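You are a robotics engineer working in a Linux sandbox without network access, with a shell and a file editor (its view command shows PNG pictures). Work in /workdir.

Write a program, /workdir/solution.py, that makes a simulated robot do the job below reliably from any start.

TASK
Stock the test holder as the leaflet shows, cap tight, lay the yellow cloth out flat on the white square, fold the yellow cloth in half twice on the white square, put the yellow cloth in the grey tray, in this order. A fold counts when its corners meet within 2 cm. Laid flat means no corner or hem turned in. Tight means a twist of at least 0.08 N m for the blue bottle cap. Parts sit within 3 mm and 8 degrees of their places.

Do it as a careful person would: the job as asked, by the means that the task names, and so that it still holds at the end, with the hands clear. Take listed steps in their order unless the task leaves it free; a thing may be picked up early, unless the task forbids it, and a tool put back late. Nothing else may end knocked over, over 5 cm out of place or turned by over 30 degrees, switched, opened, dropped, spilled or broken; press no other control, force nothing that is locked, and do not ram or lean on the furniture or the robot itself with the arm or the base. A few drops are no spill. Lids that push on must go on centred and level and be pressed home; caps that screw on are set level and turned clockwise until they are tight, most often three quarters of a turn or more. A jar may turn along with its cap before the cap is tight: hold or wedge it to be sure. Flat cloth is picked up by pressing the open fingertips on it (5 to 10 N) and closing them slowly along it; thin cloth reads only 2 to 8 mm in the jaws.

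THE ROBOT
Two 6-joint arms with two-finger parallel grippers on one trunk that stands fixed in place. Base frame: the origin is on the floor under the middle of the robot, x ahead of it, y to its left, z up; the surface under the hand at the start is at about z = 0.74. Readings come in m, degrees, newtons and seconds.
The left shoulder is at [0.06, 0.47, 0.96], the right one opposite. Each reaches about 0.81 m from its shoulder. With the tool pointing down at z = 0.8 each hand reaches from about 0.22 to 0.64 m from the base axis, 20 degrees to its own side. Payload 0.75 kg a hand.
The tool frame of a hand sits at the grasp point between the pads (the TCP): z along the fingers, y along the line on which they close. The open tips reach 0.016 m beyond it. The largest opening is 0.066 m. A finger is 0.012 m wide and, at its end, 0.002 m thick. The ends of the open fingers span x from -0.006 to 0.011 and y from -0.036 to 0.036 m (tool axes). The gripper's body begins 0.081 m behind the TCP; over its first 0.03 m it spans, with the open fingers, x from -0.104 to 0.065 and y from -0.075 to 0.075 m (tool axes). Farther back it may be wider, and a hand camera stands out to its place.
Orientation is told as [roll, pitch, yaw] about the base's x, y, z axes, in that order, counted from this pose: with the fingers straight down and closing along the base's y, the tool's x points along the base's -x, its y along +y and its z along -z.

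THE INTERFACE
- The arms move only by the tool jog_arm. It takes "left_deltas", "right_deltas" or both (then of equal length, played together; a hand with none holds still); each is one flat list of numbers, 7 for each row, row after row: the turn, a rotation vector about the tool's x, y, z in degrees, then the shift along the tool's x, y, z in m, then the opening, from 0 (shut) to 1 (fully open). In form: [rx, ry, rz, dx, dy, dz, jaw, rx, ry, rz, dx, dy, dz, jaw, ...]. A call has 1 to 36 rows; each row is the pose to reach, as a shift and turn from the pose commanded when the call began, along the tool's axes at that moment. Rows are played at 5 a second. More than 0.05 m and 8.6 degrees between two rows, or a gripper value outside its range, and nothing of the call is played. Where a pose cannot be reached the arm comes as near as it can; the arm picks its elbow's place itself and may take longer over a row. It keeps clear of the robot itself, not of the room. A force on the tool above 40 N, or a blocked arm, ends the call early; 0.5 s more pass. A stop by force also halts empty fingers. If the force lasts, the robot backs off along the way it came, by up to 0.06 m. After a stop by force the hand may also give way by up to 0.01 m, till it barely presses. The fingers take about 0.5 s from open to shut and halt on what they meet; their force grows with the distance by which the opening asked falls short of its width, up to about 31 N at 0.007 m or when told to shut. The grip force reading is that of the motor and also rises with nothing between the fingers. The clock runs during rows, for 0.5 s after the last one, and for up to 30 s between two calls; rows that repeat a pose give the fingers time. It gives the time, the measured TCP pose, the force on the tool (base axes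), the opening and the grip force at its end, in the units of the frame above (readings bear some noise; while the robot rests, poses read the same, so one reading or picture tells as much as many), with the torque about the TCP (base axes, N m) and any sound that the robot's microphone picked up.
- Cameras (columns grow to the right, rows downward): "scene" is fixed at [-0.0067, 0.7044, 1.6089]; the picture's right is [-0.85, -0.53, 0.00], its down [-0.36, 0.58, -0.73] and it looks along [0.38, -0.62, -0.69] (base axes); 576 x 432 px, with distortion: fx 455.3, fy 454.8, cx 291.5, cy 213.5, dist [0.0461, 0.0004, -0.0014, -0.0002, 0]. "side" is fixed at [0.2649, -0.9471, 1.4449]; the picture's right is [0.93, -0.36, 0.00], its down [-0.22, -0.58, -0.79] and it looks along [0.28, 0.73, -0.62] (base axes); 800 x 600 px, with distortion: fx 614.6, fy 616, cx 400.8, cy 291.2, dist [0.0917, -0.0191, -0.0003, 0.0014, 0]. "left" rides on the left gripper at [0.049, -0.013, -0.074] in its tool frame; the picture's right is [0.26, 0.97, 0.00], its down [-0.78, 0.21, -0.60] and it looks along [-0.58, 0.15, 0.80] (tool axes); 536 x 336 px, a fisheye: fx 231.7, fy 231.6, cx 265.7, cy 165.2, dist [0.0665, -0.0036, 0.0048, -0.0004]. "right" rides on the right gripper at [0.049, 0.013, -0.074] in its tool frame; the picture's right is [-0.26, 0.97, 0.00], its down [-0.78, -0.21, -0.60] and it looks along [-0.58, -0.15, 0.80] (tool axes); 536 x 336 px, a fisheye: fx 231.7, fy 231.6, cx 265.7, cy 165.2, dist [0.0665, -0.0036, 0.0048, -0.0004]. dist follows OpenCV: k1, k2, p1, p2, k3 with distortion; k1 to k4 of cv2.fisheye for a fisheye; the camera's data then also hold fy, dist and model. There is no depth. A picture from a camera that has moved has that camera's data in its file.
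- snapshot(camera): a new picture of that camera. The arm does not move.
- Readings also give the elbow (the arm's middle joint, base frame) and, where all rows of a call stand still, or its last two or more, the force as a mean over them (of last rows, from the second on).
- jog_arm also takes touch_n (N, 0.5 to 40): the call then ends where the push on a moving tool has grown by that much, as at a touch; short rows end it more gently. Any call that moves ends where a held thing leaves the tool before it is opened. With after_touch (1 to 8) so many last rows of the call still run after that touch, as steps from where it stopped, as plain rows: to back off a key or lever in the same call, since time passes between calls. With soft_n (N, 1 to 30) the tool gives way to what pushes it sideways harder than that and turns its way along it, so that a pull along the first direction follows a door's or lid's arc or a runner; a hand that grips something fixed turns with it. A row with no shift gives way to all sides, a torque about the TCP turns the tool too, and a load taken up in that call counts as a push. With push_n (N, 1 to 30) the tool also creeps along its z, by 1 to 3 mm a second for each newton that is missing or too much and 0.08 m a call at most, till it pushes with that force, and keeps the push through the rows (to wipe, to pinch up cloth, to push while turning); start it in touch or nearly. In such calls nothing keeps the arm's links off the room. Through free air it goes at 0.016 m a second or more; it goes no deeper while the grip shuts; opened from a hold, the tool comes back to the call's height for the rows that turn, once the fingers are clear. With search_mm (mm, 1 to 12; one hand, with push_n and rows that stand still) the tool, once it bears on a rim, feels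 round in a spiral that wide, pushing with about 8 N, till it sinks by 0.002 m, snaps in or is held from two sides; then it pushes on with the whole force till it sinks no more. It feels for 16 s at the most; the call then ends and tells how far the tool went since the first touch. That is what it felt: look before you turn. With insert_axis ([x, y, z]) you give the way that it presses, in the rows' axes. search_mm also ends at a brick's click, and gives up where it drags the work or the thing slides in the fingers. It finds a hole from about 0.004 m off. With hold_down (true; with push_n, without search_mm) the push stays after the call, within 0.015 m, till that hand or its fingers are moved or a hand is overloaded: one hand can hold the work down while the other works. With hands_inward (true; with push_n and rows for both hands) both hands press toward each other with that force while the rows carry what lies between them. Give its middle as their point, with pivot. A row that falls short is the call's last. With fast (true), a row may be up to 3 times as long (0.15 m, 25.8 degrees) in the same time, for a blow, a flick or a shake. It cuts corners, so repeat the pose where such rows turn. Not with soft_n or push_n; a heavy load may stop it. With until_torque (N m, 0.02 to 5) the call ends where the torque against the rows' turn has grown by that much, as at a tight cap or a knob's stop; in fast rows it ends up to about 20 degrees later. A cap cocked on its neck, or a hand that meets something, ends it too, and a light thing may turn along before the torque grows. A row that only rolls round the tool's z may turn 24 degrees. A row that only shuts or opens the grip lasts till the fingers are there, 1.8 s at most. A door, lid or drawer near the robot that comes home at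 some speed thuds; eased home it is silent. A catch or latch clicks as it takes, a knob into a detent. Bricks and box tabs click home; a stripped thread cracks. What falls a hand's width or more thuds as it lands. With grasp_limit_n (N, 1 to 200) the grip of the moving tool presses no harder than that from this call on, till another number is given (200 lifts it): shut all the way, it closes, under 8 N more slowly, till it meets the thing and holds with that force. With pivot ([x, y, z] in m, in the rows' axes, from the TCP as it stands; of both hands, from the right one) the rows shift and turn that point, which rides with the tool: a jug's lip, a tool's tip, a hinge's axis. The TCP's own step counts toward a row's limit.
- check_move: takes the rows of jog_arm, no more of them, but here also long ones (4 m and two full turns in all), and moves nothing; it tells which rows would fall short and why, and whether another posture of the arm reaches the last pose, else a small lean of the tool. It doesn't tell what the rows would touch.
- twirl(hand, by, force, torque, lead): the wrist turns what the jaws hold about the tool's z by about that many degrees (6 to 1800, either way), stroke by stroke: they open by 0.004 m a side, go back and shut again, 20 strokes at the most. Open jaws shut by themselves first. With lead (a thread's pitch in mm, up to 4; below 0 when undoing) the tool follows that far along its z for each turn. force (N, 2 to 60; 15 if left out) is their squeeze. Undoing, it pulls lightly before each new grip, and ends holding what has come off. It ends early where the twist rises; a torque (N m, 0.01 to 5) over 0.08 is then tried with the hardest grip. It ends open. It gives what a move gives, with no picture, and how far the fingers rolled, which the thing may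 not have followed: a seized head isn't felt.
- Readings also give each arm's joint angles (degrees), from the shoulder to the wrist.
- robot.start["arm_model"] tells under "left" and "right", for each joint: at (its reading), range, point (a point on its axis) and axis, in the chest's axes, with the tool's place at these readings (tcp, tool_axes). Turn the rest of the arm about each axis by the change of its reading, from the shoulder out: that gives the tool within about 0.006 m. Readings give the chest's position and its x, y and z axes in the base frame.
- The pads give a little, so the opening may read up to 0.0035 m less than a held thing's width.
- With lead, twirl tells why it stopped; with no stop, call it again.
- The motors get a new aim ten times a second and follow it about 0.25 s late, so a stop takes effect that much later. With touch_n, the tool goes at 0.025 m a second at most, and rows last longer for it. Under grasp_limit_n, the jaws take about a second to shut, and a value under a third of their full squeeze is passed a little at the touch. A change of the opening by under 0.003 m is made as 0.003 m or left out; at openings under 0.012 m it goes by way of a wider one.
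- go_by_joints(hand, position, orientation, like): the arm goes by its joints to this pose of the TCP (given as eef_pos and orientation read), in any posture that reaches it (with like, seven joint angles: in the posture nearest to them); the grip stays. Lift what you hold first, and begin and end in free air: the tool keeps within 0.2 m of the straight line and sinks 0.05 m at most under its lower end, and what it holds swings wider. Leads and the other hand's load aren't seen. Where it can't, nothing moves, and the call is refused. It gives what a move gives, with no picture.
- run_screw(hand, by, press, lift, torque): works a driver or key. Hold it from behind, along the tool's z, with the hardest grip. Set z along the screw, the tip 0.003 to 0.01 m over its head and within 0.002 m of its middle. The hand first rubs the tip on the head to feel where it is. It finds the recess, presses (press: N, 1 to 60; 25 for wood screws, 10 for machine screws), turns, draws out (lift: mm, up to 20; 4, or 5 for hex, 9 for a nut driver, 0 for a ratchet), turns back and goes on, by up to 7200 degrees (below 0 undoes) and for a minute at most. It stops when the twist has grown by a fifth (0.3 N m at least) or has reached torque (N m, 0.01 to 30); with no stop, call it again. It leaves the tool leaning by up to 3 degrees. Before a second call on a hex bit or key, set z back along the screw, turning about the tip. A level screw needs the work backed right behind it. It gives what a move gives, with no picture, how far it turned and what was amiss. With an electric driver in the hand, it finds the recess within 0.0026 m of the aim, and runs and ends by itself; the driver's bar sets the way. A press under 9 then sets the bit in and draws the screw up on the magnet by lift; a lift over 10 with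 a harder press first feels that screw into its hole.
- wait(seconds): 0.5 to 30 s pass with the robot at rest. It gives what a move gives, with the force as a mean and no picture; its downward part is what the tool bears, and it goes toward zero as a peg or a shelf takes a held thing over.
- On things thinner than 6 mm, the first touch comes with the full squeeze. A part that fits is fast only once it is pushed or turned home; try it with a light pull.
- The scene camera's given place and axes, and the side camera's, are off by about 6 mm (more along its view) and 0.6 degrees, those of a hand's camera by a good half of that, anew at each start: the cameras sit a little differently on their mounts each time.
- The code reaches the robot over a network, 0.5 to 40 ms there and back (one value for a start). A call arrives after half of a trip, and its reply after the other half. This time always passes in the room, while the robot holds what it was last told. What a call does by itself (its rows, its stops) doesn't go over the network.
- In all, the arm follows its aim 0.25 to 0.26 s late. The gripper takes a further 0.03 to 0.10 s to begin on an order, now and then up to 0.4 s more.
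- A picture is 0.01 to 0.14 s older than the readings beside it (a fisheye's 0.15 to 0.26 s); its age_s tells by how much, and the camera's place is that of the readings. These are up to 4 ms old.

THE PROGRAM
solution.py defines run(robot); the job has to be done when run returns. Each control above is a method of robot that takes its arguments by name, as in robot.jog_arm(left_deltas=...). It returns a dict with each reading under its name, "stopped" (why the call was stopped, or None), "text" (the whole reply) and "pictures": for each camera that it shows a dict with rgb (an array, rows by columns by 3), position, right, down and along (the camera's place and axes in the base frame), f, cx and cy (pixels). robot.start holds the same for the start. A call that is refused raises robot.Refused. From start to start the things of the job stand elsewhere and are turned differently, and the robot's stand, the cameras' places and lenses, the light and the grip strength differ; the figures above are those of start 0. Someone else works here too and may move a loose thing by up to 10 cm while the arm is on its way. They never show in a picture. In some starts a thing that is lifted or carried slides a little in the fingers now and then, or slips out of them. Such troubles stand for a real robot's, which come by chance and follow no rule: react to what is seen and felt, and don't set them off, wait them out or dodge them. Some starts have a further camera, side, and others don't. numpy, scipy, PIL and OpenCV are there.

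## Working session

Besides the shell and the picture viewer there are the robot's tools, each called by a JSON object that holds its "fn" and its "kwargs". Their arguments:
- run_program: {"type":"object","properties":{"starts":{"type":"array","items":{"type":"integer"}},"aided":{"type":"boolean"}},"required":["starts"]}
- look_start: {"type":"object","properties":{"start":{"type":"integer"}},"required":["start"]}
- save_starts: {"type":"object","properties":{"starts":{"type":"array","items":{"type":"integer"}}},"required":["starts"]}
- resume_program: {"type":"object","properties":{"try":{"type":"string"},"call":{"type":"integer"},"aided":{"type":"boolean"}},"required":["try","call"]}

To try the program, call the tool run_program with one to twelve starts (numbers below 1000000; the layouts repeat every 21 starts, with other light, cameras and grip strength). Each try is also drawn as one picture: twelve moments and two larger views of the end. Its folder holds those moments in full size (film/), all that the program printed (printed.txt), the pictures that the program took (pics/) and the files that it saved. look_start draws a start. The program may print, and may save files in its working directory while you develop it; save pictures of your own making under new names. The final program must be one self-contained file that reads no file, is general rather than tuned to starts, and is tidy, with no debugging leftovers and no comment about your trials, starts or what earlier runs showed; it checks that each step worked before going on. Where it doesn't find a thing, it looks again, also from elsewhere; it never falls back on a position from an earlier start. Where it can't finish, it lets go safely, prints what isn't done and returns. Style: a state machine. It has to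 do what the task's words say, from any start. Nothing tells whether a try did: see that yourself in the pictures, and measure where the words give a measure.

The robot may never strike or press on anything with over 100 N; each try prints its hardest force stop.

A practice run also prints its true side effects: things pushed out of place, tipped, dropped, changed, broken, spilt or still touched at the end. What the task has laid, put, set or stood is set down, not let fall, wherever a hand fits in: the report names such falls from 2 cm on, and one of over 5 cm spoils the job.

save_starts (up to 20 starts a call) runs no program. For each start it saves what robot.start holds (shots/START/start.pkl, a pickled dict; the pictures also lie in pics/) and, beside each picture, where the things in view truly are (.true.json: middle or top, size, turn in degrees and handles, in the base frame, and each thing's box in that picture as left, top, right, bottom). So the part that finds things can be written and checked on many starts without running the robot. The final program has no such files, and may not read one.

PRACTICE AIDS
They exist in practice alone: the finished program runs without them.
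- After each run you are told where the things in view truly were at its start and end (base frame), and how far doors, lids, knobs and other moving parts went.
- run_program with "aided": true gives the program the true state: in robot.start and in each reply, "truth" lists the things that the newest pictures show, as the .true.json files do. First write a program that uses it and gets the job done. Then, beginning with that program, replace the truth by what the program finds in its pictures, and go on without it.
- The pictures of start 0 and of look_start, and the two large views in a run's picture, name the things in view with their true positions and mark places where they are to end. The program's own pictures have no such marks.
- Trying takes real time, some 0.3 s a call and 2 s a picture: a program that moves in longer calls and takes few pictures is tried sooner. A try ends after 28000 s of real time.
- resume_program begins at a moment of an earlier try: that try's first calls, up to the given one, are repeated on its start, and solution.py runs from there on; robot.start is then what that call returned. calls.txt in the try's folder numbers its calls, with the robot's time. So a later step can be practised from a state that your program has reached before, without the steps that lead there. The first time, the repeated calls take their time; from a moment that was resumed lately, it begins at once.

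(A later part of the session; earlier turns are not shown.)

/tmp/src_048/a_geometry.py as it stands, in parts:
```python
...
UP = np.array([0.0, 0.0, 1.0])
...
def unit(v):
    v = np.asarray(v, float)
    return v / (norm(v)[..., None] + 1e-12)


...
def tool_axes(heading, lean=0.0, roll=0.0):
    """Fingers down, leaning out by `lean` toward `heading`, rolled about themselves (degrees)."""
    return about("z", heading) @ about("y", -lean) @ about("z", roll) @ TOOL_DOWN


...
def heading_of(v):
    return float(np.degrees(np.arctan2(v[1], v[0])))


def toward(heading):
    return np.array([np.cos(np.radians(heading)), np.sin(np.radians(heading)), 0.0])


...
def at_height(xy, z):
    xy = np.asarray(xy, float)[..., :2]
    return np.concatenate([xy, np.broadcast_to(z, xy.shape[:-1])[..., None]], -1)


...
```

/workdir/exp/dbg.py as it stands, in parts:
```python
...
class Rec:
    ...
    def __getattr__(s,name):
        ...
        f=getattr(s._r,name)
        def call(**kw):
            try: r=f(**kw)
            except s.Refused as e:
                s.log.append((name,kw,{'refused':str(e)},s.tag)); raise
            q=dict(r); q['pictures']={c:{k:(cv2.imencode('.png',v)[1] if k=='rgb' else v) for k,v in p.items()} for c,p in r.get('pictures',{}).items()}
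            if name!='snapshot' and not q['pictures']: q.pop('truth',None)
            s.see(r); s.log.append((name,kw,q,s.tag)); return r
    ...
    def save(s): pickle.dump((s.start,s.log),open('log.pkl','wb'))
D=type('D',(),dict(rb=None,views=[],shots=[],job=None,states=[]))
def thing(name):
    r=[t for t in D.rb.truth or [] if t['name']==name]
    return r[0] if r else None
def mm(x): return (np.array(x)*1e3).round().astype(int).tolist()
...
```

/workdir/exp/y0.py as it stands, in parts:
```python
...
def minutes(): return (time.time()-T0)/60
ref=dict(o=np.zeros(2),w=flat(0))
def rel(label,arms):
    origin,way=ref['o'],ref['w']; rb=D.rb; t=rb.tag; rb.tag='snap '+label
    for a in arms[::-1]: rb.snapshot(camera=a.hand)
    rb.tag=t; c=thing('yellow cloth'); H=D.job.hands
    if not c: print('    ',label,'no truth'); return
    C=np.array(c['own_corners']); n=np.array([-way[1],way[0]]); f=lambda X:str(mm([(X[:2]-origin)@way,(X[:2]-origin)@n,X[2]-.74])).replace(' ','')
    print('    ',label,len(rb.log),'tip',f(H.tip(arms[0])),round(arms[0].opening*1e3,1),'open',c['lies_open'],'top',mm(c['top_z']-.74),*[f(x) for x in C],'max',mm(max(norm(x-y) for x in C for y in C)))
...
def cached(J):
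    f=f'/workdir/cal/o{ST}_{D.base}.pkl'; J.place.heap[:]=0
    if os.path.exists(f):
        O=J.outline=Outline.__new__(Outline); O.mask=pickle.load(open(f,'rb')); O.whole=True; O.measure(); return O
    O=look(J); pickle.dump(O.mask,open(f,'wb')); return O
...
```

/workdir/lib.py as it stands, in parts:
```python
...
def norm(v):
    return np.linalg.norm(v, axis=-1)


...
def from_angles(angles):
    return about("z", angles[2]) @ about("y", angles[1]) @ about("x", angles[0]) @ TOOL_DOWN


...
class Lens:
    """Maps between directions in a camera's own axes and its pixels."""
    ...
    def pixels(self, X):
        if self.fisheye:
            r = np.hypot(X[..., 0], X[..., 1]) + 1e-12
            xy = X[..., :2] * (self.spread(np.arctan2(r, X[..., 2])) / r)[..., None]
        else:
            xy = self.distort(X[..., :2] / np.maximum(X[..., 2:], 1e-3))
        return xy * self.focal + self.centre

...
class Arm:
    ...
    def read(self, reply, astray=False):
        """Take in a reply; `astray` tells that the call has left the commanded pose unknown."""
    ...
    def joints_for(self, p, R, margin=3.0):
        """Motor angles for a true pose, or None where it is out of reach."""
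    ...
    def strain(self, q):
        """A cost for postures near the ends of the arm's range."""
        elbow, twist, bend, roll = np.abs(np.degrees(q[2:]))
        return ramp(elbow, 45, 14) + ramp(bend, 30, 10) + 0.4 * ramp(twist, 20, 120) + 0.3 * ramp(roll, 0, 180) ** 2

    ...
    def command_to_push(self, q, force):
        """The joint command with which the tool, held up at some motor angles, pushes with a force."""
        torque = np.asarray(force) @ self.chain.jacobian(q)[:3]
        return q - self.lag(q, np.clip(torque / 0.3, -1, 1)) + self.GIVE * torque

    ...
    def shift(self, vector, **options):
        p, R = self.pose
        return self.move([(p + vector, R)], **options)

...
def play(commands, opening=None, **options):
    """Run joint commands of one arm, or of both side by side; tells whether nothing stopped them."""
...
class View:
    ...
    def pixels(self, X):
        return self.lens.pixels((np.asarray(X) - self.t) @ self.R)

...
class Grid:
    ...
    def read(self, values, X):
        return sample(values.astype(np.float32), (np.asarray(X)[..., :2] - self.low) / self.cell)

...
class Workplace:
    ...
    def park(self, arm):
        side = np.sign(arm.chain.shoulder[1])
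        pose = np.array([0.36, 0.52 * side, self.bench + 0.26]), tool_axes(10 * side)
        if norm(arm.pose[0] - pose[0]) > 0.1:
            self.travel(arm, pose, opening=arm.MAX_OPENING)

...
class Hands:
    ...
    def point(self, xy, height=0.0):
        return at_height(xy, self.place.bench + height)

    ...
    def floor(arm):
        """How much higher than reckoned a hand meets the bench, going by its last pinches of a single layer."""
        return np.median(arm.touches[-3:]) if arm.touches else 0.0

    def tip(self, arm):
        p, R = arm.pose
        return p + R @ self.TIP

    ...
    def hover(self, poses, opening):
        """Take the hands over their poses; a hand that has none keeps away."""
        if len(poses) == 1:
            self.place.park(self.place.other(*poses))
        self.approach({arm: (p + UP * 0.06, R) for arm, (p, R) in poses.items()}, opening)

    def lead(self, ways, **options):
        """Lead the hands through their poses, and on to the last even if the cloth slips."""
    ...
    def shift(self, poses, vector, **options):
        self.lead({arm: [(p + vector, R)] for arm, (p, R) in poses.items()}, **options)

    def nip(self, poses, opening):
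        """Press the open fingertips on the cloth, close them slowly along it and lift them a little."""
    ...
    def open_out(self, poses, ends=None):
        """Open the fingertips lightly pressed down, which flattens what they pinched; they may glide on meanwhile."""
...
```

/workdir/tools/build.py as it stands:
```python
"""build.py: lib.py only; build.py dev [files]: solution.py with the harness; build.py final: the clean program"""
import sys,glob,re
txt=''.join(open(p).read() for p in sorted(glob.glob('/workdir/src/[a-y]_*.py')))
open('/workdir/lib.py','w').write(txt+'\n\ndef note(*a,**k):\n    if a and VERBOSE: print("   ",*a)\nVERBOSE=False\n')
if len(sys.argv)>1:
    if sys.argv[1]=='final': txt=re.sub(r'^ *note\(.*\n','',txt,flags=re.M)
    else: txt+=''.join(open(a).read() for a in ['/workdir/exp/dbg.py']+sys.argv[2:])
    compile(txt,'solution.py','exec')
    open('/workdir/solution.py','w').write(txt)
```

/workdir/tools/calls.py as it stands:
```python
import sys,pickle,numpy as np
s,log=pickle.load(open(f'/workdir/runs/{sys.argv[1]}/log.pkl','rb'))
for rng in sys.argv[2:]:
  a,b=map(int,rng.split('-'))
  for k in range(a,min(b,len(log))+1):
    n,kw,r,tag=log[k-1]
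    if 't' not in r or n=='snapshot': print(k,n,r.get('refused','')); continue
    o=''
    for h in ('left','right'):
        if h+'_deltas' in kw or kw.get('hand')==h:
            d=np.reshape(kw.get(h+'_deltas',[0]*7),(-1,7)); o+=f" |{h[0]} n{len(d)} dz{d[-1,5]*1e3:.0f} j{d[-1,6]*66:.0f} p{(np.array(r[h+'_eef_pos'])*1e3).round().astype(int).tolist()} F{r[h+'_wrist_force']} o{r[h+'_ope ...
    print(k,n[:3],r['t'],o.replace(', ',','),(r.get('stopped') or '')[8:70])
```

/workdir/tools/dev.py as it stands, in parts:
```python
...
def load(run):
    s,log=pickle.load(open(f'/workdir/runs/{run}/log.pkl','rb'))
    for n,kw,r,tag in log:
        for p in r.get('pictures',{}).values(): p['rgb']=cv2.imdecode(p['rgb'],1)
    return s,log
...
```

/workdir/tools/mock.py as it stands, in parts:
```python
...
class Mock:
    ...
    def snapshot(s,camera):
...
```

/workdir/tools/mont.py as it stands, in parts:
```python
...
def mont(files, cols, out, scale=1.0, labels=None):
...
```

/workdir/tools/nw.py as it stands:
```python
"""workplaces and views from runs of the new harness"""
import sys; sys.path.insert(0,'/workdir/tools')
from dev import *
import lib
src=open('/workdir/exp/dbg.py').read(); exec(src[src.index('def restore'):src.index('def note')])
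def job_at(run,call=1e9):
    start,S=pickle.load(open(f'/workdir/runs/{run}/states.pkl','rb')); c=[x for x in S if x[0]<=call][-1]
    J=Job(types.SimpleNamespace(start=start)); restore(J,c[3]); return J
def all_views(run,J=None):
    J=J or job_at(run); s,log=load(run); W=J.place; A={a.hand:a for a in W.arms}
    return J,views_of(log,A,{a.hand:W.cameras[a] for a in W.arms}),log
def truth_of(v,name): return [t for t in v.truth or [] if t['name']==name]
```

{"fn": "resume_program", "kwargs": {"try": "048_start59", "call": 194, "aided": true}}

```text
start 59: the program ran to its end; ended at 2139 s after 1211 calls; force stops 1, the hardest at 40 N; side effects: none; picture: runs/051_start59/film.png
truly, at the start (base frame, m): cleaner bottle middle [0.572, -0.107, 0.776], turned 79.0 degrees; black loupe middle [0.518, -0.3, 0.755], turned -3.0 degrees; orange brush middle [0.579, -0.196, 0.745], turned -164.0 degrees; green test cell middle [0.571, -0.294, 0.765], turned 42.0 degrees; green test cell middle [0.657, -0.187, 0.765], turned -159.0 degrees; green test cell middle [0.662, -0.395, 0.765], turned -113.0 degrees; blue bottle cap middle [0.62, -0.387, 0.747], turned -159.0 degrees; yellow cloth middle [0.33, -0.18, 0.76], its own corners [[0.309, -0.111, 0.741], [0.261, -0.184, 0.741], [0.305, -0.255, 0.741], [0.412, -0.165, 0.74]], 26% lying open; white square top [0.435, 0.09, 0.74], turned -90.0 degrees; grey tray top [0.341, -0.456, 0.743], turned -91.0 degrees; grey tray middle [0.341, -0.456, 0.751], turned -91.0 degrees; green safe speaker middle [0.347, -0.586, 0.756], turned -90.0 degrees; silver power switch middle [0.305, -0.586, 0.757], turned -90.0 degrees; green safe speaker middle [0.347, -0.622, 0.756], turned -90.0 degrees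; silver power switch middle [0.305, -0.622, 0.757], turned -90.0 degrees; white parts board middle [0.325, -0.64, 0.747], turned -90.0 degrees
truly, at the end (base frame, m): cleaner bottle middle [0.531, -0.393, 0.782], turned -145.0 degrees; black loupe middle [0.538, -0.442, 0.761], turned -72.0 degrees; orange brush middle [0.502, -0.441, 0.794], turned -76.0 degrees; green test cell middle [0.541, -0.491, 0.771], turned 21.0 degrees; green test cell middle [0.509, -0.509, 0.771], turned 41.0 degrees; green test cell middle [0.509, -0.475, 0.771], turned 84.0 degrees; blue bottle cap middle [0.531, -0.393, 0.815], turned 38.0 degrees; yellow cloth middle [0.467, 0.162, 0.748], its own corners [[0.501, 0.038, 0.748], [0.385, 0.137, 0.741], [0.371, 0.151, 0.744], [0.441, 0.193, 0.754]], 32% lying open; white square top [0.435, 0.09, 0.74], turned -90.0 degrees; grey tray top [0.341, -0.456, 0.743], turned -91.0 degrees; green safe speaker middle [0.347, -0.586, 0.756], turned -90.0 degrees; silver power switch middle [0.305, -0.586, 0.757], turned -90.0 degrees; green safe speaker middle [0.347, -0.622, 0.756], turned -90.0 degrees; grey tray middle [0.341, -0.456, 0.751], turned -91.0 degrees; silver power switch middle [0.305, -0.622, 0.757], turned -90.0 degrees; green safe speaker middle [0.347, -0.658, 0.756], turned -90.0 degrees
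```

```bash
cd /workdir; head -30 runs/051_start59/out.txt | cut -c1-200; sed -i 's/                return EXP(job) if .EXP. in globals() else first/                if "EXP" not in globals(): return first\n                try: return EXP(job)\n                except Exception: traceback.print_exc(file=sys.stdout)/' exp/dbg.py; grep -n "return EXP" exp/dbg.py; python3 tools/clog.py 051_start59 | cut -c1-170 | tail -60
```

```text
RESUMED /workdir/runs/048_start59/states.pkl inspect_cloth
    18 18.5 10.4 [-2, 13, 0]
    12 12.2 0.5 [1, 13, 0]
    6 6.2 1.4 [3, 11, 0]
    0 1.2 32.8 [3, 8, 1]
     up 31 tip [44,-2,37] 1.0 open 0.49 top 51 [32,58,45] [4,57,4] [258,65,1] [246,60,2] max 254
     left 36 tip [25,-1,57] 60.1 open 0.51 top 13 [6,61,5] [4,57,3] [258,65,1] [246,60,2] max 254
    34 33.1 3.0 [-5, -22, 1]
    23 21.5 2.2 [-5, -17, 1]
    11 14.6 0.6 [-5, -6, 1]
    0 3.1 32.8 [-5, -5, 1]
     up 62 tip [65,0,39] 2.9 open 0.39 top 76 [241,-65,2] [247,-59,2] [49,-47,66] [50,-40,63] max 208
once: the left arm was stopped in row 1 (left hand): the force on the tool passed its limit at 40 N (the readings are from after the stop); the commanded pose is now the measured one
FAULT 258 [('l', 'stopped in row 1 (left hand): the force on the tool passed its limit a')]
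      sits bottle 0.47 0.24 [ 0.216  0.496 -1.345]
      sits cap 0.31 0.05 [ 1.501  1.541 -2.382]
      sits loupe 0.59 0.27 [-0.433  0.694 -0.652]
      sits brush 0.57 0.15 [ 0.597 -0.042 -0.82 ]
      sits cell 0.64 0.08 [ 0.191  0.567 -0.071]
      sits cell 0.47 0.08 [0.043 0.46  0.113]
      sits cell 0.51 0.08 [-0.168 -0.095 -0.067]
320 424.8 SURVEY bench 0.7383 sq [428, 97] aim [428, 91] tray [339, -453] seated 0 cell[653,-182,762] cap[617,-382,746] bottle[567,-102,775] cell[568,-290,763] cell[660,-389,762] loupe[514,-295,754] b
320 424.8 bottle right [567, -102, 775] direct lean [15, 15] askew 0
      pick 0.84 [0.784] [-0.458 -1.462 -0.034]
      gripped [-0.981 -0.742 -1.605] 0.0326
      hold 0.94 [ 0.385  0.819 -0.584] 2.1
      enter [ 1.107  0.112 -5.372] [-2.4  0.6  1.7]
      home [ 1.324 -0.061  1.854] [ 4.5  1.3 10.1]
      sits bottle 0.87 0.78 [-0.05   0.652  1.066]
338 463.2 cap right [617, -382, 746] direct lean [0, 0] askew 0
93:                try: return EXP(job)
=== 051_start59
500 None 0.49 [385,90] |T 0.48 top26 d[11,12,235,243,245,254] > Lay 0.5 far t1.7,2.1 s0.236
528 None 0.86 [410,22] |T 0.83 top24 > Lay 0.4 near t2.2,2.0 s0.244
558 0 1.06 [374,34] |T 1.0 top8 > Slide 0.2 pr[1,1,1] sh[4,6,0] sh[2,5,0] sh[2,2,0]
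578 0 1.0 [417,79] |T 0.96 top15 > Fold 0.6 near t2.2,2.1
600 1 0.53 [381,92] -2 [127,131,129] [262,261,264] gaps [3,8,7,5] sq 138 |T 0.51 top9 d[5,7,251,255,255,259] > Flip 0.2 shut0.0022 pr[0,-2,3] st[-1,2,5] pr[0,-2,4] st[0,3
632 None 0.26 [381,28] |T 0.26 top32 d[5,13,16,17,19,22] [edges [ 1. 0. 4.5 -6. ]] > Slide 0.2 pr[-1,0,3] sh[-2,0,0]
650 None 0.27 [383,23] |T 0.27 top30 d[7,8,14,14,19,26] [edges [ 5. 4. 2.5 -6. ]] > Tow 1.0 far t2.0
674 None 0.3 [450,34] |T 0.31 top27 d[8,16,22,61,77,84] > Tow 1.7 t0.0 t2.9
706 None 0.27 [420,180] |T 0.27 top50 d[20,31,36,44,45,49] > Tow 0.9 t2.0
732 None 0.33 [432,70] |T 0.33 top33 d[48,52,71,111,120,169] > Lay 0.8 near t1.8,2.1 s0.213
764 None 0.87 [369,10] |T 0.84 top18 > Slide 0.2 pr[0,1,1] sh[2,6,0] sh[-3,-3,0]
789 None 1.02 [433,85] |T 1.0 top17 > Fold 0.6 near t2.2,2.1
811 1 0.53 [381,92] -1 [129,130,131] [263,259,261] gaps [2,7,8,3] sq 137 |T 0.52 top15 d[3,9,249,252,252,255] > Flip 0.2 shut0.0032 pr[1,-3,3] st[1,3,5] pr[1,-3,3] st[0,2
843 None 0.27 [394,30] |T 0.27 top36 d[21,22,24,27,30,44] [edges [ -1. 18. 10.5 -12. ]] > Slide 0.2 pr[-1,-1,3] sh[-5,-2,0] sh[-5,-2,0] sh[10,5,0]
863 None 0.27 [385,22] |T 0.28 top28 d[17,24,28,42,52,65] [edges [12. 16. -3.5 6. ]] > Slide 0.2 pr[-1,0,4] sh[-1,-1,0]
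881 None 0.27 [385,25] |T 0.28 top32 d[17,24,26,36,49,58] [edges [ 5. 16. -1.5 8. ]] > Tow 1.1 t2.0
905 None 0.3 [464,38] |T 0.3 top35 d[19,31,45,46,56,82] > Tow 0.8 t1.8
933 None 0.3 [422,160] |T 0.29 top39 d[14,28,28,45,59,62] > Tow 2.8 t2.2
963 None 0.35 [454,4] |T 0.35 top35 d[13,33,33,170,182,192] > Lay 2.1 near t2.9,9.7 s0.212
999 None 0.66 [337,26] |T 0.64 top32 > Lay 0.8 near t2.1,2.1 s0.304
1034 None 0.48 [327,24] |T 0.48 top33 > Lay 2.5 far t2.0,2.0 s0.226
1063 None 0.97 [441,19] |T 0.94 top17 > Lay 0.4 near t2.2,2.3 s0.244
1095 None 0.92 [381,26] |T 0.88 top20 > Slide 0.2 pr[0,-1,1] sh[2,1,0]
1119 None 0.99 [420,81] |T 0.95 top19 > Lay 0.6 near t2.1,1.8 s0.241
1153 None 0.92 [388,34] |T 0.88 top23 > Lay 3.2 near t1.8,2.0 s0.222
1189 None 0.95 [392,27] |T 0.9 top20 > Lay 2.4 near t1.8,2.2 s0.239
1217 0 1.06 [378,18] |T 1.0 top12 > Slide 0.2 pr[0,1,1] sh[5,9,0] sh[-3,-3,0]
1236 0 1.04 [436,80] |T 1.0 top9 > Fold 0.6 near t2.1,2.0
1261 1 0.54 [378,92] -1 [129,131,131] [267,263,259] gaps [5,6,7,4] sq 139 |T 0.53 top10 d[2,7,254,254,257,257] > Flip 0.3 shut0.0022 pr[1,-2,4] st[0,2,6] pr[-1,-2,3] st[0
1293 None 0.27 [391,34] |T 0.28 top40 d[28,43,43,46,58,78] [edges [ -4. 14. 18. -16.]] > Slide 0.2 pr[1,0,3] sh[-7,-2,0] sh[-6,-2,0] sh[-4,-1,0]
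1313 None 0.25 [383,15] |T 0.26 top43 d[28,43,43,47,75,88] [edges [ 12. -2. -6. -10.]] > Slide 0.2 pr[-1,-1,4] sh[-1,-2,0]
1331 None 0.26 [385,20] |T 0.27 top45 d[25,45,45,50,77,84] [edges [18. 0. 4. -9.]] > Slide 0.2 pr[0,0,5] sh[-2,-2,0]
1349 None 0.27 [385,21] |T 0.28 top47 d[25,45,51,56,79,83] [edges [18. 0. 8. -8.]] > Slide 0.2 pr[0,1,4] sh[-1,-1,0]
1367 None 0.27 [385,28] |T 0.28 top46 d[20,49,53,59,77,81] [edges [12. -2. 16. -7.]] > Tow 0.5 t1.8
1391 None 0.25 [441,19] |T 0.26 top51 d[19,80,82,135,151,191] > Tow 1.8 t2.0 [Not done: lay the cloth out flat,fold the cloth twice,put the cloth in] [END 1405 2139.1]
```

```bash
cd /workdir; python3 - <<'E'
s=open('exp/dbg.py').read()
s=s.replace("        def call(**kw):\n","        def call(**kw):\n            if time.time()-D.t0>60*D.limit: print('TIME LIMIT'); raise KeyboardInterrupt\n")
s=s.replace("dict(rb=None,","dict(t0=time.time(),limit=7,rb=None,")
open('exp/dbg.py','w').write(s)
E
cat > tools/sn.py <<'E'
"""sn.py run cols cam [a:b] [zoom]: the snapshots tagged snap, centred on the left fingertips"""
import sys; sys.path.insert(0,'/workdir/tools')
from nw import *
run,cols,cams=sys.argv[1],int(sys.argv[2]),sys.argv[3]; half=float(sys.argv[5]) if len(sys.argv)>5 else 0.06
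s,log=pickle.load(open(f'/workdir/runs/{run}/log.pkl','rb')); ims=[];L=[]; W=int(min(440,1760/cols)); H=W*3//4; who=sys.argv[6] if len(sys.argv)>6 else 'left'
sn=[(k,kw,r,tag) for k,(nm,kw,r,tag) in enumerate(log) if nm=='snapshot' and tag.startswith('snap') and kw['camera'][0] in cams]
for k,kw,r,tag in eval(f'sn[{sys.argv[4] if len(sys.argv)>4 else ":"}]'):
    p=r['pictures'][kw['camera']]; im=cv2.imdecode(p['rgb'],1)[...,::-1]; q=[x[2] for x in log[:k+1] if who+'_eef_pos' in x[2]][-1]
    c=np.array(q[who+'_eef_pos'])+from_angles(q[who+'_orientation'])[:,2]*0.016
    X=(c-p['position'])@np.stack([p['right'],p['down'],p['along']],1); u,v=Lens(p).pixels(X); h=half/norm(X)*p['f']; z=W/2/h
    im=cv2.warpAffine(im,np.array([[z,0,W/2-z*u],[0,z,H/2-z*v]]),(W,H),flags=cv2.INTER_CUBIC)
    ims.append(np.ascontiguousarray(im)); L.append(f"{k+1} {kw['camera'][0]} {tag[5:]}")
mont(ims,cols,'/workdir/view/b.png',labels=L)
E
python3 tools/sn.py 051_start59 5 l 1:16 0.06; python3 tools/calls.py 051_start59 58-66 | cut -c1-260
```

```text
58 snapshot 
59 jog 357.0  |l n2 dz0 j0 p[375,-12,755] F[-2.5,-2.2,9.8] o3.1 g33 
60 jog 358.5  |l n5 dz-68 j0 p[382,12,794] F[6.4,-11.8,-4.1] o2.9 g33 
61 snapshot 
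62 snapshot 
63 jog 359.9  |l n4 dz43 j0 p[380,-17,760] F[-6.3,12.4,1.9] o2.9 g33 
64 jog 361.1  |l n1 dz-7 j60 p[383,-35,790] F[8.1,-14.6,-2.3] o59.9 g0 in row 1 (left hand): the force on the tool passed its limit a
65 go_ 361.8  |l n1 dz0 j0 p[384,-36,797] F[-4.3,9.0,0.9] o59.9 g0 
66 jog 362.9  |l n3 dz-77 j60 p[385,-40,878] F[-8.8,14.3,0.2] o59.9 g0 
```

View /workdir/view/b.png

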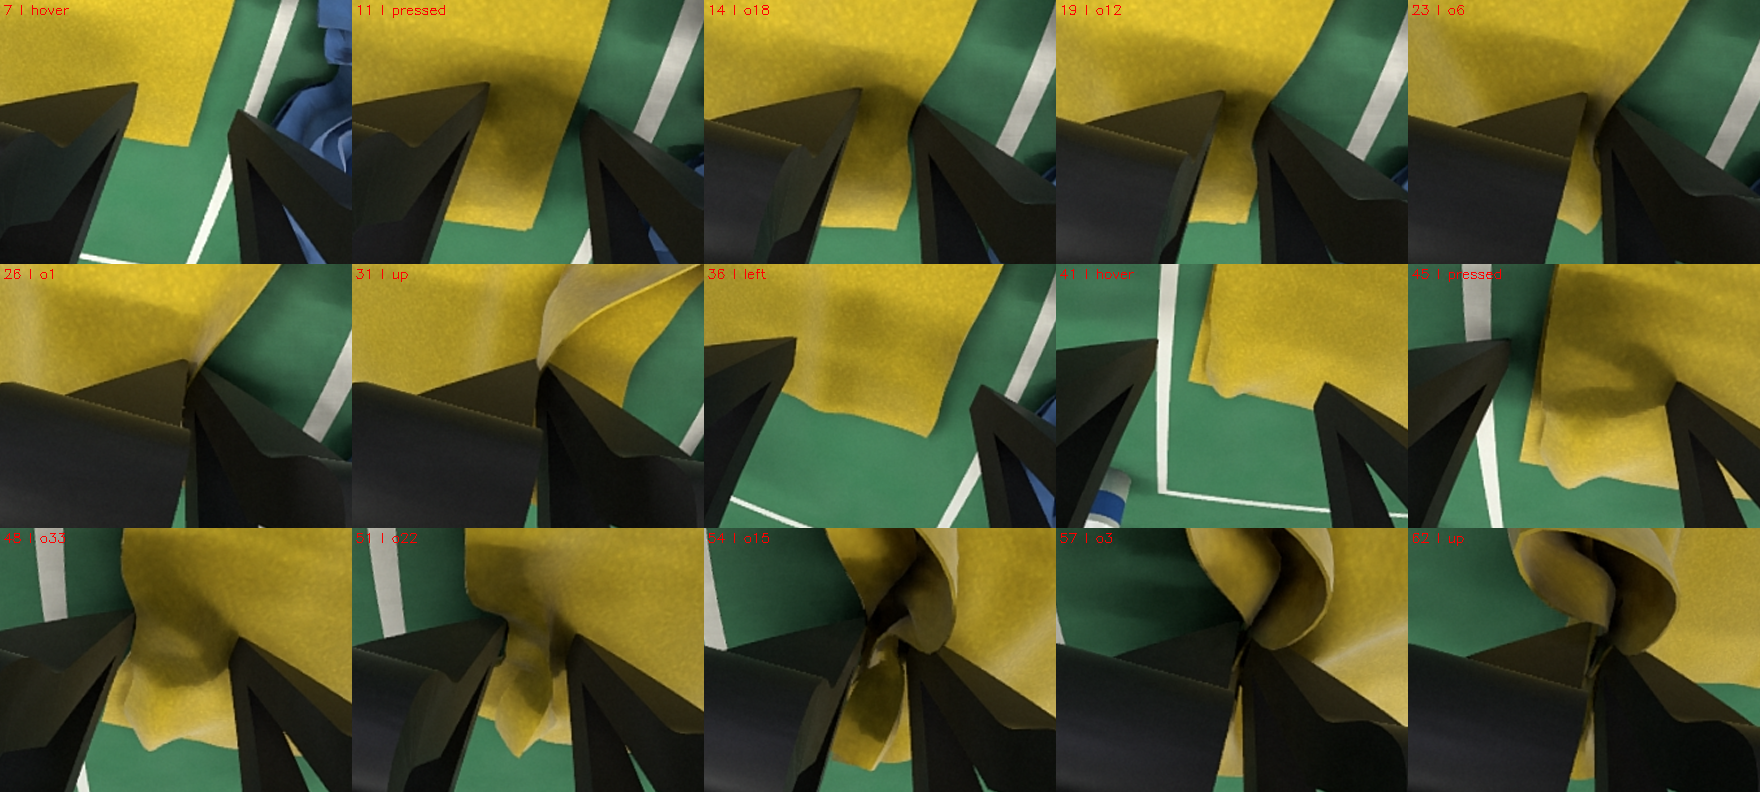

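```bash
cd /workdir; grep -n "def tool_axes" -A12 src/a_geometry.py; cat > exp/y1.py <<'E'
def snap(label,arms):
    rb=D.rb; t=rb.tag; rb.tag='snap '+label
    for a in arms: rb.snapshot(camera=a.hand)
    rb.tag=t
def leaning(H,arm,xy,heading,lean):
    best=(np.inf,None)
    for flip in (0,180):
        R=tool_axes(heading,lean,flip); p=H.point(xy)-R@H.TIP+UP*(abs(R[2,0])*H.TIP_WIDTH/2+H.floor(arm)); q=arm.joints_for(p,R)
        if q is not None: best=min(best,(arm.strain(q)-R[:,0]@toward(heading),(p,R)),key=lambda x:x[0])
    return best[1]
def EXP(J):
    H=J.hands; W=J.place; O=cached(J); arm=W.arms[0]; W.park(W.arms[1]); snap('first',[arm])
    C=np.array(thing('yellow cloth')['own_corners'])[:,:2]; C=C[np.argsort(C[:,1])]; lo,hi=C[:2].mean(0),C[2:].mean(0); w=unit(hi-lo); n=np.array([-w[1],w[0]]); N=at_height(n,0)
    print(mm(C))
    for along,lean,span,drag in ((0.075,25,0.04,0.02),(-0.04,0,0.04,0.025)):
        edge=(lo+hi)/2+w*along; ref.update(o=edge,w=n)
        pose=leaning(H,arm,edge+n*0.01,heading_of(n),lean); poses={arm:pose}
        H.hover(poses,span); snap('hover',[arm]); H.shift(poses,UP*0.004,step=0.015)
        play({arm:[arm.command_to_push(arm.joints_for(*pose,margin=-9.0),-UP*3.5)]}); snap('pressed',[arm]); print('  pressed',mm(H.tip(arm)-H.point(edge)))
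        H.shift(poses,N*drag,step=0.006,force=-UP*3.5+N*3); snap('dragged',[arm]); print('  dragged',mm(H.tip(arm)-H.point(edge)))
        H.lead({arm:[(pose[0]+N*drag+UP*0.016,pose[1]),(pose[0]-N*0.006+UP*0.016,pose[1])]},step=0.012); snap('back',[arm])
        poses={arm:(pose[0]-N*0.005,pose[1])}; H.nip(poses,span); snap('nipped',[arm]); print('  nipped',mm(H.tip(arm)-H.point(edge)))
        H.shift(poses,UP*0.06+N*0.01,step=0.015); rel('up',[arm]); H.shift(poses,UP*0.004,step=0.015); H.open_out(poses); rel('left',[arm])
    print('MIN',minutes())
E
python3 tools/build.py dev exp/y0.py exp/y1.py
```

```text
71:def tool_axes(heading, lean=0.0, roll=0.0):
72-    """Fingers down, leaning out by `lean` toward `heading`, rolled about themselves (degrees)."""
73-    return about("z", heading) @ about("y", -lean) @ about("z", roll) @ TOOL_DOWN
74-
75-
76-def from_angles(angles):
77-    return about("z", angles[2]) @ about("y", angles[1]) @ about("x", angles[0]) @ TOOL_DOWN
78-
79-
80-def to_angles(R):
81-    M = R @ TOOL_DOWN
82-    return np.degrees([np.arctan2(M[2, 1], M[2, 2]), -np.arcsin(np.clip(M[2, 0], -1, 1)), np.arctan2(M[1, 0], M[0, 0])])
83-
```

{"fn": "resume_program", "kwargs": {"try": "048_start59", "call": 194, "aided": true}}

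```text
start 59: the program ran to its end; ended at 353 s after 47 calls; force stops 0; side effects: none; picture: runs/052_start59/film.png
truly, at the start (base frame, m): cleaner bottle middle [0.572, -0.107, 0.776], turned 79.0 degrees; black loupe middle [0.518, -0.3, 0.755], turned -3.0 degrees; orange brush middle [0.579, -0.196, 0.745], turned -164.0 degrees; green test cell middle [0.571, -0.294, 0.765], turned 42.0 degrees; green test cell middle [0.657, -0.187, 0.765], turned -159.0 degrees; green test cell middle [0.662, -0.395, 0.765], turned -113.0 degrees; blue bottle cap middle [0.62, -0.387, 0.747], turned -159.0 degrees; yellow cloth middle [0.33, -0.18, 0.76], its own corners [[0.309, -0.111, 0.741], [0.261, -0.184, 0.741], [0.305, -0.255, 0.741], [0.412, -0.165, 0.74]], 26% lying open; white square top [0.435, 0.09, 0.74], turned -90.0 degrees; grey tray top [0.341, -0.456, 0.743], turned -91.0 degrees; grey tray middle [0.341, -0.456, 0.751], turned -91.0 degrees; green safe speaker middle [0.347, -0.586, 0.756], turned -90.0 degrees; silver power switch middle [0.305, -0.586, 0.757], turned -90.0 degrees; green safe speaker middle [0.347, -0.622, 0.756], turned -90.0 degrees; silver power switch middle [0.305, -0.622, 0.757], turned -90.0 degrees; white parts board middle [0.325, -0.64, 0.747], turned -90.0 degrees
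truly, at the end (base frame, m): cleaner bottle middle [0.572, -0.107, 0.776], turned 79.0 degrees; black loupe middle [0.518, -0.3, 0.755], turned -3.0 degrees; orange brush middle [0.579, -0.196, 0.745], turned -164.0 degrees; green test cell middle [0.571, -0.294, 0.765], turned 42.0 degrees; green test cell middle [0.657, -0.187, 0.765], turned -159.0 degrees; green test cell middle [0.662, -0.395, 0.765], turned -113.0 degrees; blue bottle cap middle [0.62, -0.387, 0.747], turned -159.0 degrees; yellow cloth middle [0.386, 0.088, 0.743], its own corners [[0.444, 0.21, 0.742], [0.441, 0.215, 0.741], [0.45, -0.033, 0.741], [0.435, -0.022, 0.743]], 47% lying open; white square top [0.435, 0.09, 0.74], turned -90.0 degrees; grey tray top [0.341, -0.456, 0.743], turned -91.0 degrees; green safe speaker middle [0.347, -0.586, 0.756], turned -90.0 degrees; silver power switch middle [0.305, -0.586, 0.757], turned -90.0 degrees; grey tray middle [0.341, -0.456, 0.751], turned -91.0 degrees; green safe speaker middle [0.347, -0.622, 0.756], turned -90.0 degrees; silver power switch middle [0.305, -0.622, 0.757], turned -90.0 degrees; green safe speaker middle [0.347, -0.658, 0.756], turned -90.0 degrees
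```

```bash
cd /workdir; cat runs/052_start59/out.txt | cut -c1-200; python3 tools/sn.py 052_start59 5 l 1:16 0.06
```

```text
RESUMED /workdir/runs/048_start59/states.pkl inspect_cloth
[[444, -46], [440, -34], [456, 210], [456, 213]]
  pressed [-9, 1, 1]
  dragged [-30, 3, 2]
      took 0.04 [('l', 0.0)]
  nipped [-4, 0, 14]
     up 19 tip [14,0,60] 0.0 open 0.47 top 17 [19,-53,2] [15,-54,1] [-4,203,1] [1,188,2] max 257
     left 25 tip [7,0,60] 49.0 open 0.47 top 17 [19,-53,2] [15,-54,1] [-4,203,1] [1,188,2] max 257
  pressed [-8, -1, 0]
  dragged [-34, 2, 1]
      took 0.04 [('l', 0.0)]
  nipped [-6, 1, 8]
     up 41 tip [15,-1,56] 0.0 open 0.47 top 16 [12,-164,2] [15,-169,1] [-7,76,1] [9,64,2] max 245
     left 47 tip [5,-1,53] 49.1 open 0.47 top 16 [12,-164,2] [15,-169,1] [-8,79,1] [8,68,3] max 248
MIN 2.2068832596143086
END 241 353.2
```

View /workdir/view/b.png

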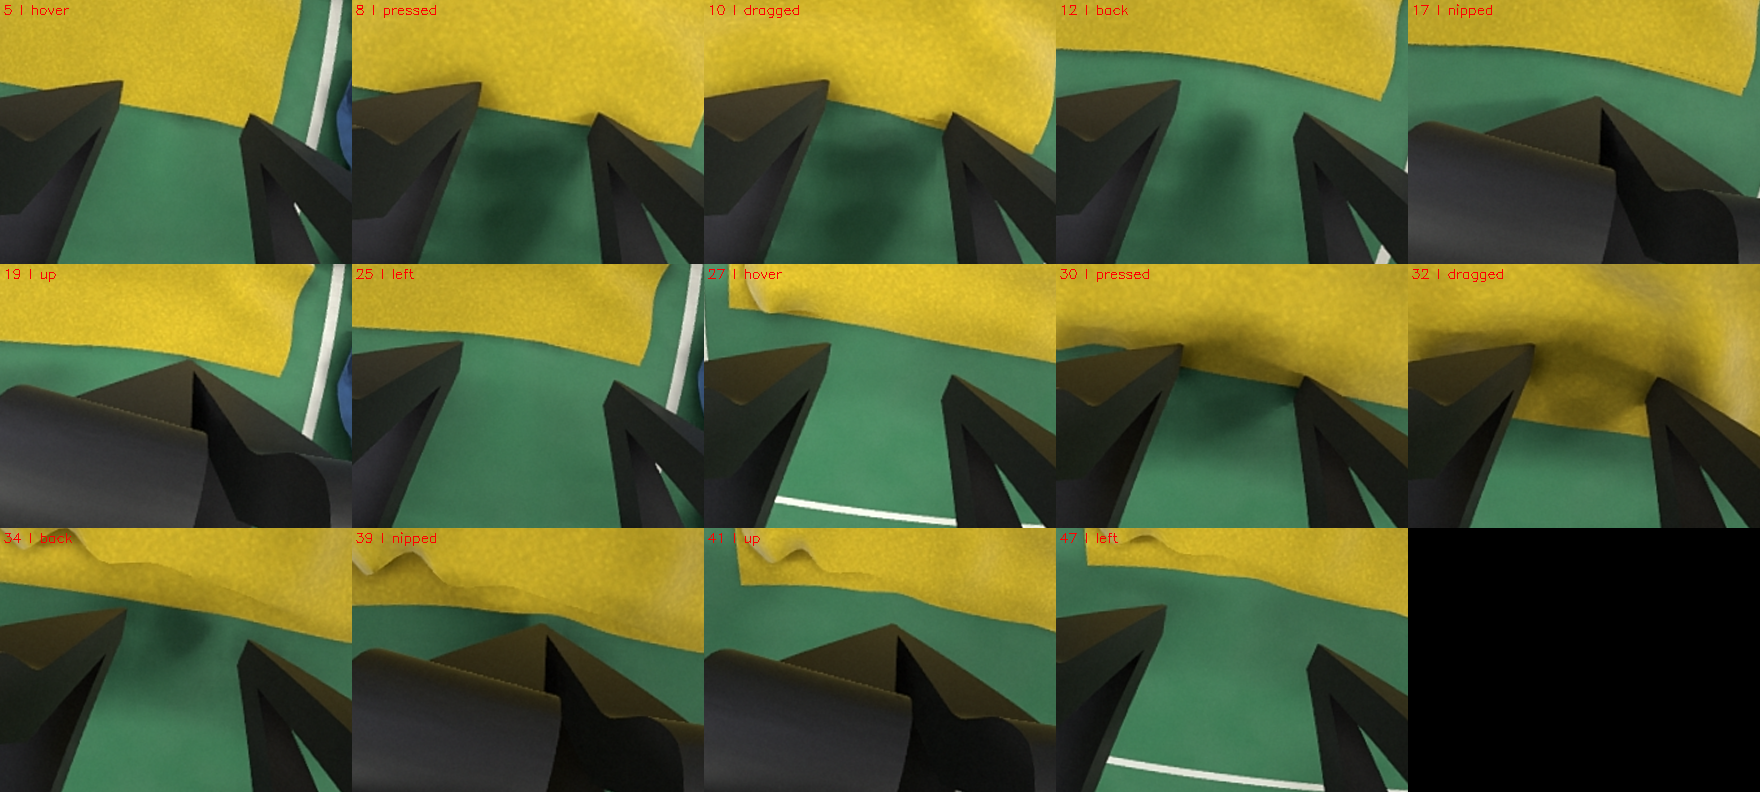

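```bash
cd /workdir; sed -n 1,135p src/c_views.py; grep -n "def look\b" -A22 src/f_room.py; grep -n "def travel" -A48 src/f_room.py
```

```text
# ---------------------------------------------------------------- cameras and their calibration

def picture_axes(picture):
    return nearest_rotation(np.stack([picture["right"], picture["down"], picture["along"]], 1))


class Estimate:
    """Named groups of unknowns with one joint covariance."""

    def __init__(self):
        self.x, self.cov, self.slots = np.zeros(0), np.zeros((0, 0)), {}

    def add(self, name, values, sigmas):
        if name not in self.slots:
            self.slots[name] = np.arange(len(values)) + len(self.x)
            self.x, self.cov = np.r_[self.x, values], np.pad(self.cov, (0, len(values)))
        slot = self.slots[name]
        self.x[slot], self.cov[slot], self.cov[:, slot] = values, 0.0, 0.0
        self.cov[slot, slot] = np.square(sigmas)

    def __getitem__(self, name):
        return self.x[self.slots[name]]

    def __contains__(self, name):
        return name in self.slots


class Camera:
    """A hand's camera: its lens, its place on the hand, and what the fingers hide from it."""

    BENCH = np.array([72.0, 128.0, 92.0])

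    def __init__(self, arm, picture, estimate):
        self.arm, self.estimate, self.lens = arm, estimate, Lens(picture)
        p, R = arm.pose
        self.told = R.T @ picture_axes(picture), R.T @ (picture["position"] - p)
        self.gains = np.ones(3)
        rows, columns = picture["rgb"].shape[:2]
        self.size = columns, rows
        estimate.add(arm.hand + " joints", np.zeros(6), np.radians([0.7, 0.7, 0.7, 3.0, 3.0, 3.0]))
        estimate.add(arm.hand + " camera", np.zeros(6), [0.005] * 3 + [0.003] * 3)

    @property
    def mount(self):
        own = self.estimate[self.arm.hand + " camera"]
        return rotation(own[:3]) @ self.told[0], self.told[1] + own[3:]

    def sight_depth(self, opening):
        """For each pixel, how far the camera sees before a finger is in the way."""
        R, t = self.mount
        margin = 0.001 + 1.5 * np.sqrt(np.diag(self.estimate.cov)[self.estimate.slots[self.arm.hand + " camera"][4]])
        u, v = np.meshgrid(np.arange(1, self.size[0], 3), np.arange(1, self.size[1], 3))
        rays = self.lens.directions(np.stack([u, v], -1))
        depth = np.where(rays[..., 2] > 0.42, 9.0, 0.0).astype(np.float32)
        rays = rays @ R.T
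        for reach in np.arange(0.125, 0.012, -0.003):
            depth[(finger_distance(t + rays * reach, opening) < margin) & (depth > 0)] = reach
        depth = cv2.resize(depth, None, fx=3, fy=3, interpolation=cv2.INTER_NEAREST)
        depth = cv2.erode(depth, np.ones((3, 3), np.uint8))[:self.size[1], :self.size[0]]
        depth[:2] = depth[-2:] = depth[:, :2] = depth[:, -2:] = 0
        return depth

    def balance(self, rgb):
        """Colour gains that give the green bench top its usual colour."""
        red, green, blue = np.moveaxis(rgb[::3, ::3].astype(float), -1, 0)
        bench = (green > 1.35 * red) & (green > 1.15 * blue) & (green > 35)
        if bench.sum() > 400:
            self.gains = self.BENCH / np.median(rgb[::3, ::3][bench], axis=0)
        return self.gains.astype(np.float32)


class View:
    """A picture of a hand's camera, and where that camera truly stood according to the estimate."""

    def __init__(self, camera, picture):
        arm = camera.arm
        self.camera, self.lens, self.opening = camera, camera.lens, arm.opening
        self.rgb = np.ascontiguousarray(picture["rgb"])
        self.gains = camera.balance(self.rgb)
        self.slip = np.zeros(6)
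        R = picture_axes(picture) @ camera.told[0].T
        q = arm.chain.posture(picture["position"] - R @ camera.told[1], R)
        self.q = (q + arm.q) / 2 if q is not None and np.abs(q - arm.q).max() < 0.006 else arm.q.copy()
        self.locate()

    def locate(self):
        """Work out the camera's pose and how it depends on the estimate (turn first, then shift)."""
        estimate, arm, mount = self.camera.estimate, self.camera.arm, self.camera.mount
        q = self.q + estimate[arm.hand + " joints"]
        p, axes = arm.chain.pose(q)
        R, t = axes @ mount[0], p + axes @ mount[1]
        J = arm.chain.jacobian(q, t)[[3, 4, 5, 0, 1, 2]]
        self.gain = np.zeros((6, len(estimate.x)))
        self.gain[:, estimate.slots[arm.hand + " joints"]] = J
        self.gain[:, estimate.slots[arm.hand + " camera"]] = np.kron(np.eye(2), axes)
        self.play = np.diag(np.square([2e-4] * 3 + [1e-4] * 3)) + J @ J.T * np.radians(0.04) ** 2
        self.R, self.t = rotation(self.slip[:3]) @ R, t + self.slip[3:]
        axes = self.R @ mount[0].T
        self.tool = self.t - axes @ mount[1], axes

    def depth(self):
        return self.camera.sight_depth(self.opening)

    @property
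    def clear(self):
        return self.depth > 1

    def pixels(self, X):
        return self.lens.pixels((np.asarray(X) - self.t) @ self.R)

    def sees(self, X, uv=None):
        return sample(self.depth, self.pixels(X) if uv is None else uv) > norm(X - self.t) - 0.002

    def colours(self, uv):
        return sample(self.rgb, uv).astype(np.float32) * self.gains

    def rays(self, uv):
        return self.lens.directions(uv) @ self.R.T


def spot_features(view):
    points, descriptors = cv2.SIFT_create(1200, contrastThreshold=0.012).detectAndCompute(
        cv2.cvtColor(view.rgb, cv2.COLOR_RGB2GRAY), view.clear.astype(np.uint8))
    if len(points) < 3:
        return np.tile(UP, (3, 1)), np.zeros((3, 128), np.float32)
    uv = np.array([point.pt for point in points]) - 0.25
    return view.lens.directions(uv), np.sqrt(descriptors / descriptors.sum(1, keepdims=True))


def pair_features(first, second):
    """Mutually nearest descriptors of two pictures, and how clearly each pair stands out."""
    likeness = first[1] @ second[1].T
    rows, best = np.arange(len(likeness)), likeness.argmax(1)
29:    def look(self, arm):
30-        arm.pause()
31-        return View(self.cameras[arm], self.robot.snapshot(camera=arm.hand)["pictures"][arm.hand])
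32-
33-    def bodies(self, without=None):
34-        known = self.loose + self.seated + (self.holder.tubes if self.holder else [])
35-        return [body for body in known if body is not without]
36-
37-    def room_at(self, X, without=None, cloth=True):
38-        """How far points lie from everything but the bench top itself."""
39-        heights = BENCH_GRID.read(np.maximum(self.clutter, self.heap * cloth), X)
40-        room = np.where(heights > 0.002, X[..., 2] - self.bench - heights, 0.1)
41-        low, high = X.reshape(-1, 3).min(0) - 0.08, X.reshape(-1, 3).max(0) + 0.08
42-        near = [body for body in self.bodies(without) if np.all((low < body.middle) & (body.middle < high))]
43-        for thing in near + [fixture for fixture in (self.holder, self.tray) if fixture]:
44-            room = np.minimum(room, thing.distance(X))
45-        return room
46-
47-    def clearance(self, poses, opening, without=None, held=None, cloth=True):
48-        """The least room that a hand, with what it holds, has in each of some poses."""
49-        points, margins = hand_points(opening)
50-        if held:
51-            points, margins = np.vstack([points, held.skin]), np.r_[margins, np.full(len(held.skin), 0.004)]
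56:    def travel(self, arm, pose, held=None, opening=None, least_rise=0.0):
57-        """Take a hand to a pose, going over whatever is in the way."""
58-        here, goal = arm.pose, arm.joints_for(*pose, margin=0.0)
59-        if goal is None:
60-            raise Failed(f"the {arm.hand} hand cannot reach {np.round(pose[0], 3)}")
61-        wide = max(arm.opening, opening or 0.0)
62-        for level in min(here[0][2], pose[0][2]) + np.arange(0.0, 0.3, 0.02):
63-            up = self.raised(arm, here, max(level - here[0][2], least_rise))
64-            down = self.raised(arm, pose, level - pose[0][2])[::-1]
65-            first, last = ([arm.q] + up)[-1], (down + [goal])[0]
66-            across = [first + (last - first) * s for s in np.linspace(0, 1, 4 + int(np.abs(last - first).max() / 0.08))]
67-            room = self.clearance([arm.chain.pose(q + arm.offsets) for q in across], wide, held=held)
68-            ends = np.minimum(np.arange(len(room)), np.arange(len(room))[::-1])
69-            if np.all(room > np.minimum(0.005 * (1 + ends), 0.02)):
70-                break
71-        else:
72-            raise Failed(f"the {arm.hand} hand finds no clear way")
73-        other = self.other(arm)
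74-        if min(arm.gap_to(other, q, other.q) for q in up + across + down + [goal]) < min(0.015, arm.gap_to(other, arm.q, other.q) - 0.004):
75-            raise Blocked(f"the {other.hand} arm is in the way of the other")
76-        if arm.astray or not held:
77-            if up:
78-                play({arm: arm.commands_for(up)})
79-            up = []
80-            if not held and self.swing_is_safe(first, last, arm):
81-                if opening is not None and abs(opening - arm.opening) > 0.002:
82-                    arm.grip(opening)
83-                arm.swing(last)
84-                first = last
85-            elif arm.astray:
86-                arm.swing(arm.q)
87-        count = arm.rows_needed([arm.chain.pose(last)], 0.035, arm.chain.pose(first))[0]
88-        count = max(count, int(np.abs(last - first).max() / 0.13))
89-        path = up + [first + (last - first) * s for s in np.arange(1, count + 1) / count] + down[1:] + [goal]
90-        if np.abs(np.array(path) - arm.q).max() > 0.02 or opening is not None and abs(opening - arm.opening) > 0.002:
91-            if not play({arm: arm.commands_for(path)}, opening):
92-                raise Failed(f"the {arm.hand} arm was {arm.stopped}")
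93-
94-    def swing_is_safe(self, first, last, arm):
95-        return min(arm.chain.pose(q)[0][2] for q in (first, last)) > self.bench + 0.18
96-
97-    @staticmethod
98-    def raised(arm, pose, rise):
99-        """Motor angles that lift a pose, drawing it in where the reach runs out."""
100-        path, (p, R) = [], pose
101-        for _ in range(int(np.ceil(rise / 0.02 - 0.1))):
102-            p = p + UP * 0.02
103-            for inward in np.arange(0.0, 0.03, 0.004):
104-                q = arm.joints_for(p - toward(arm.heading_to(p)) * inward, R, margin=0.0)
```

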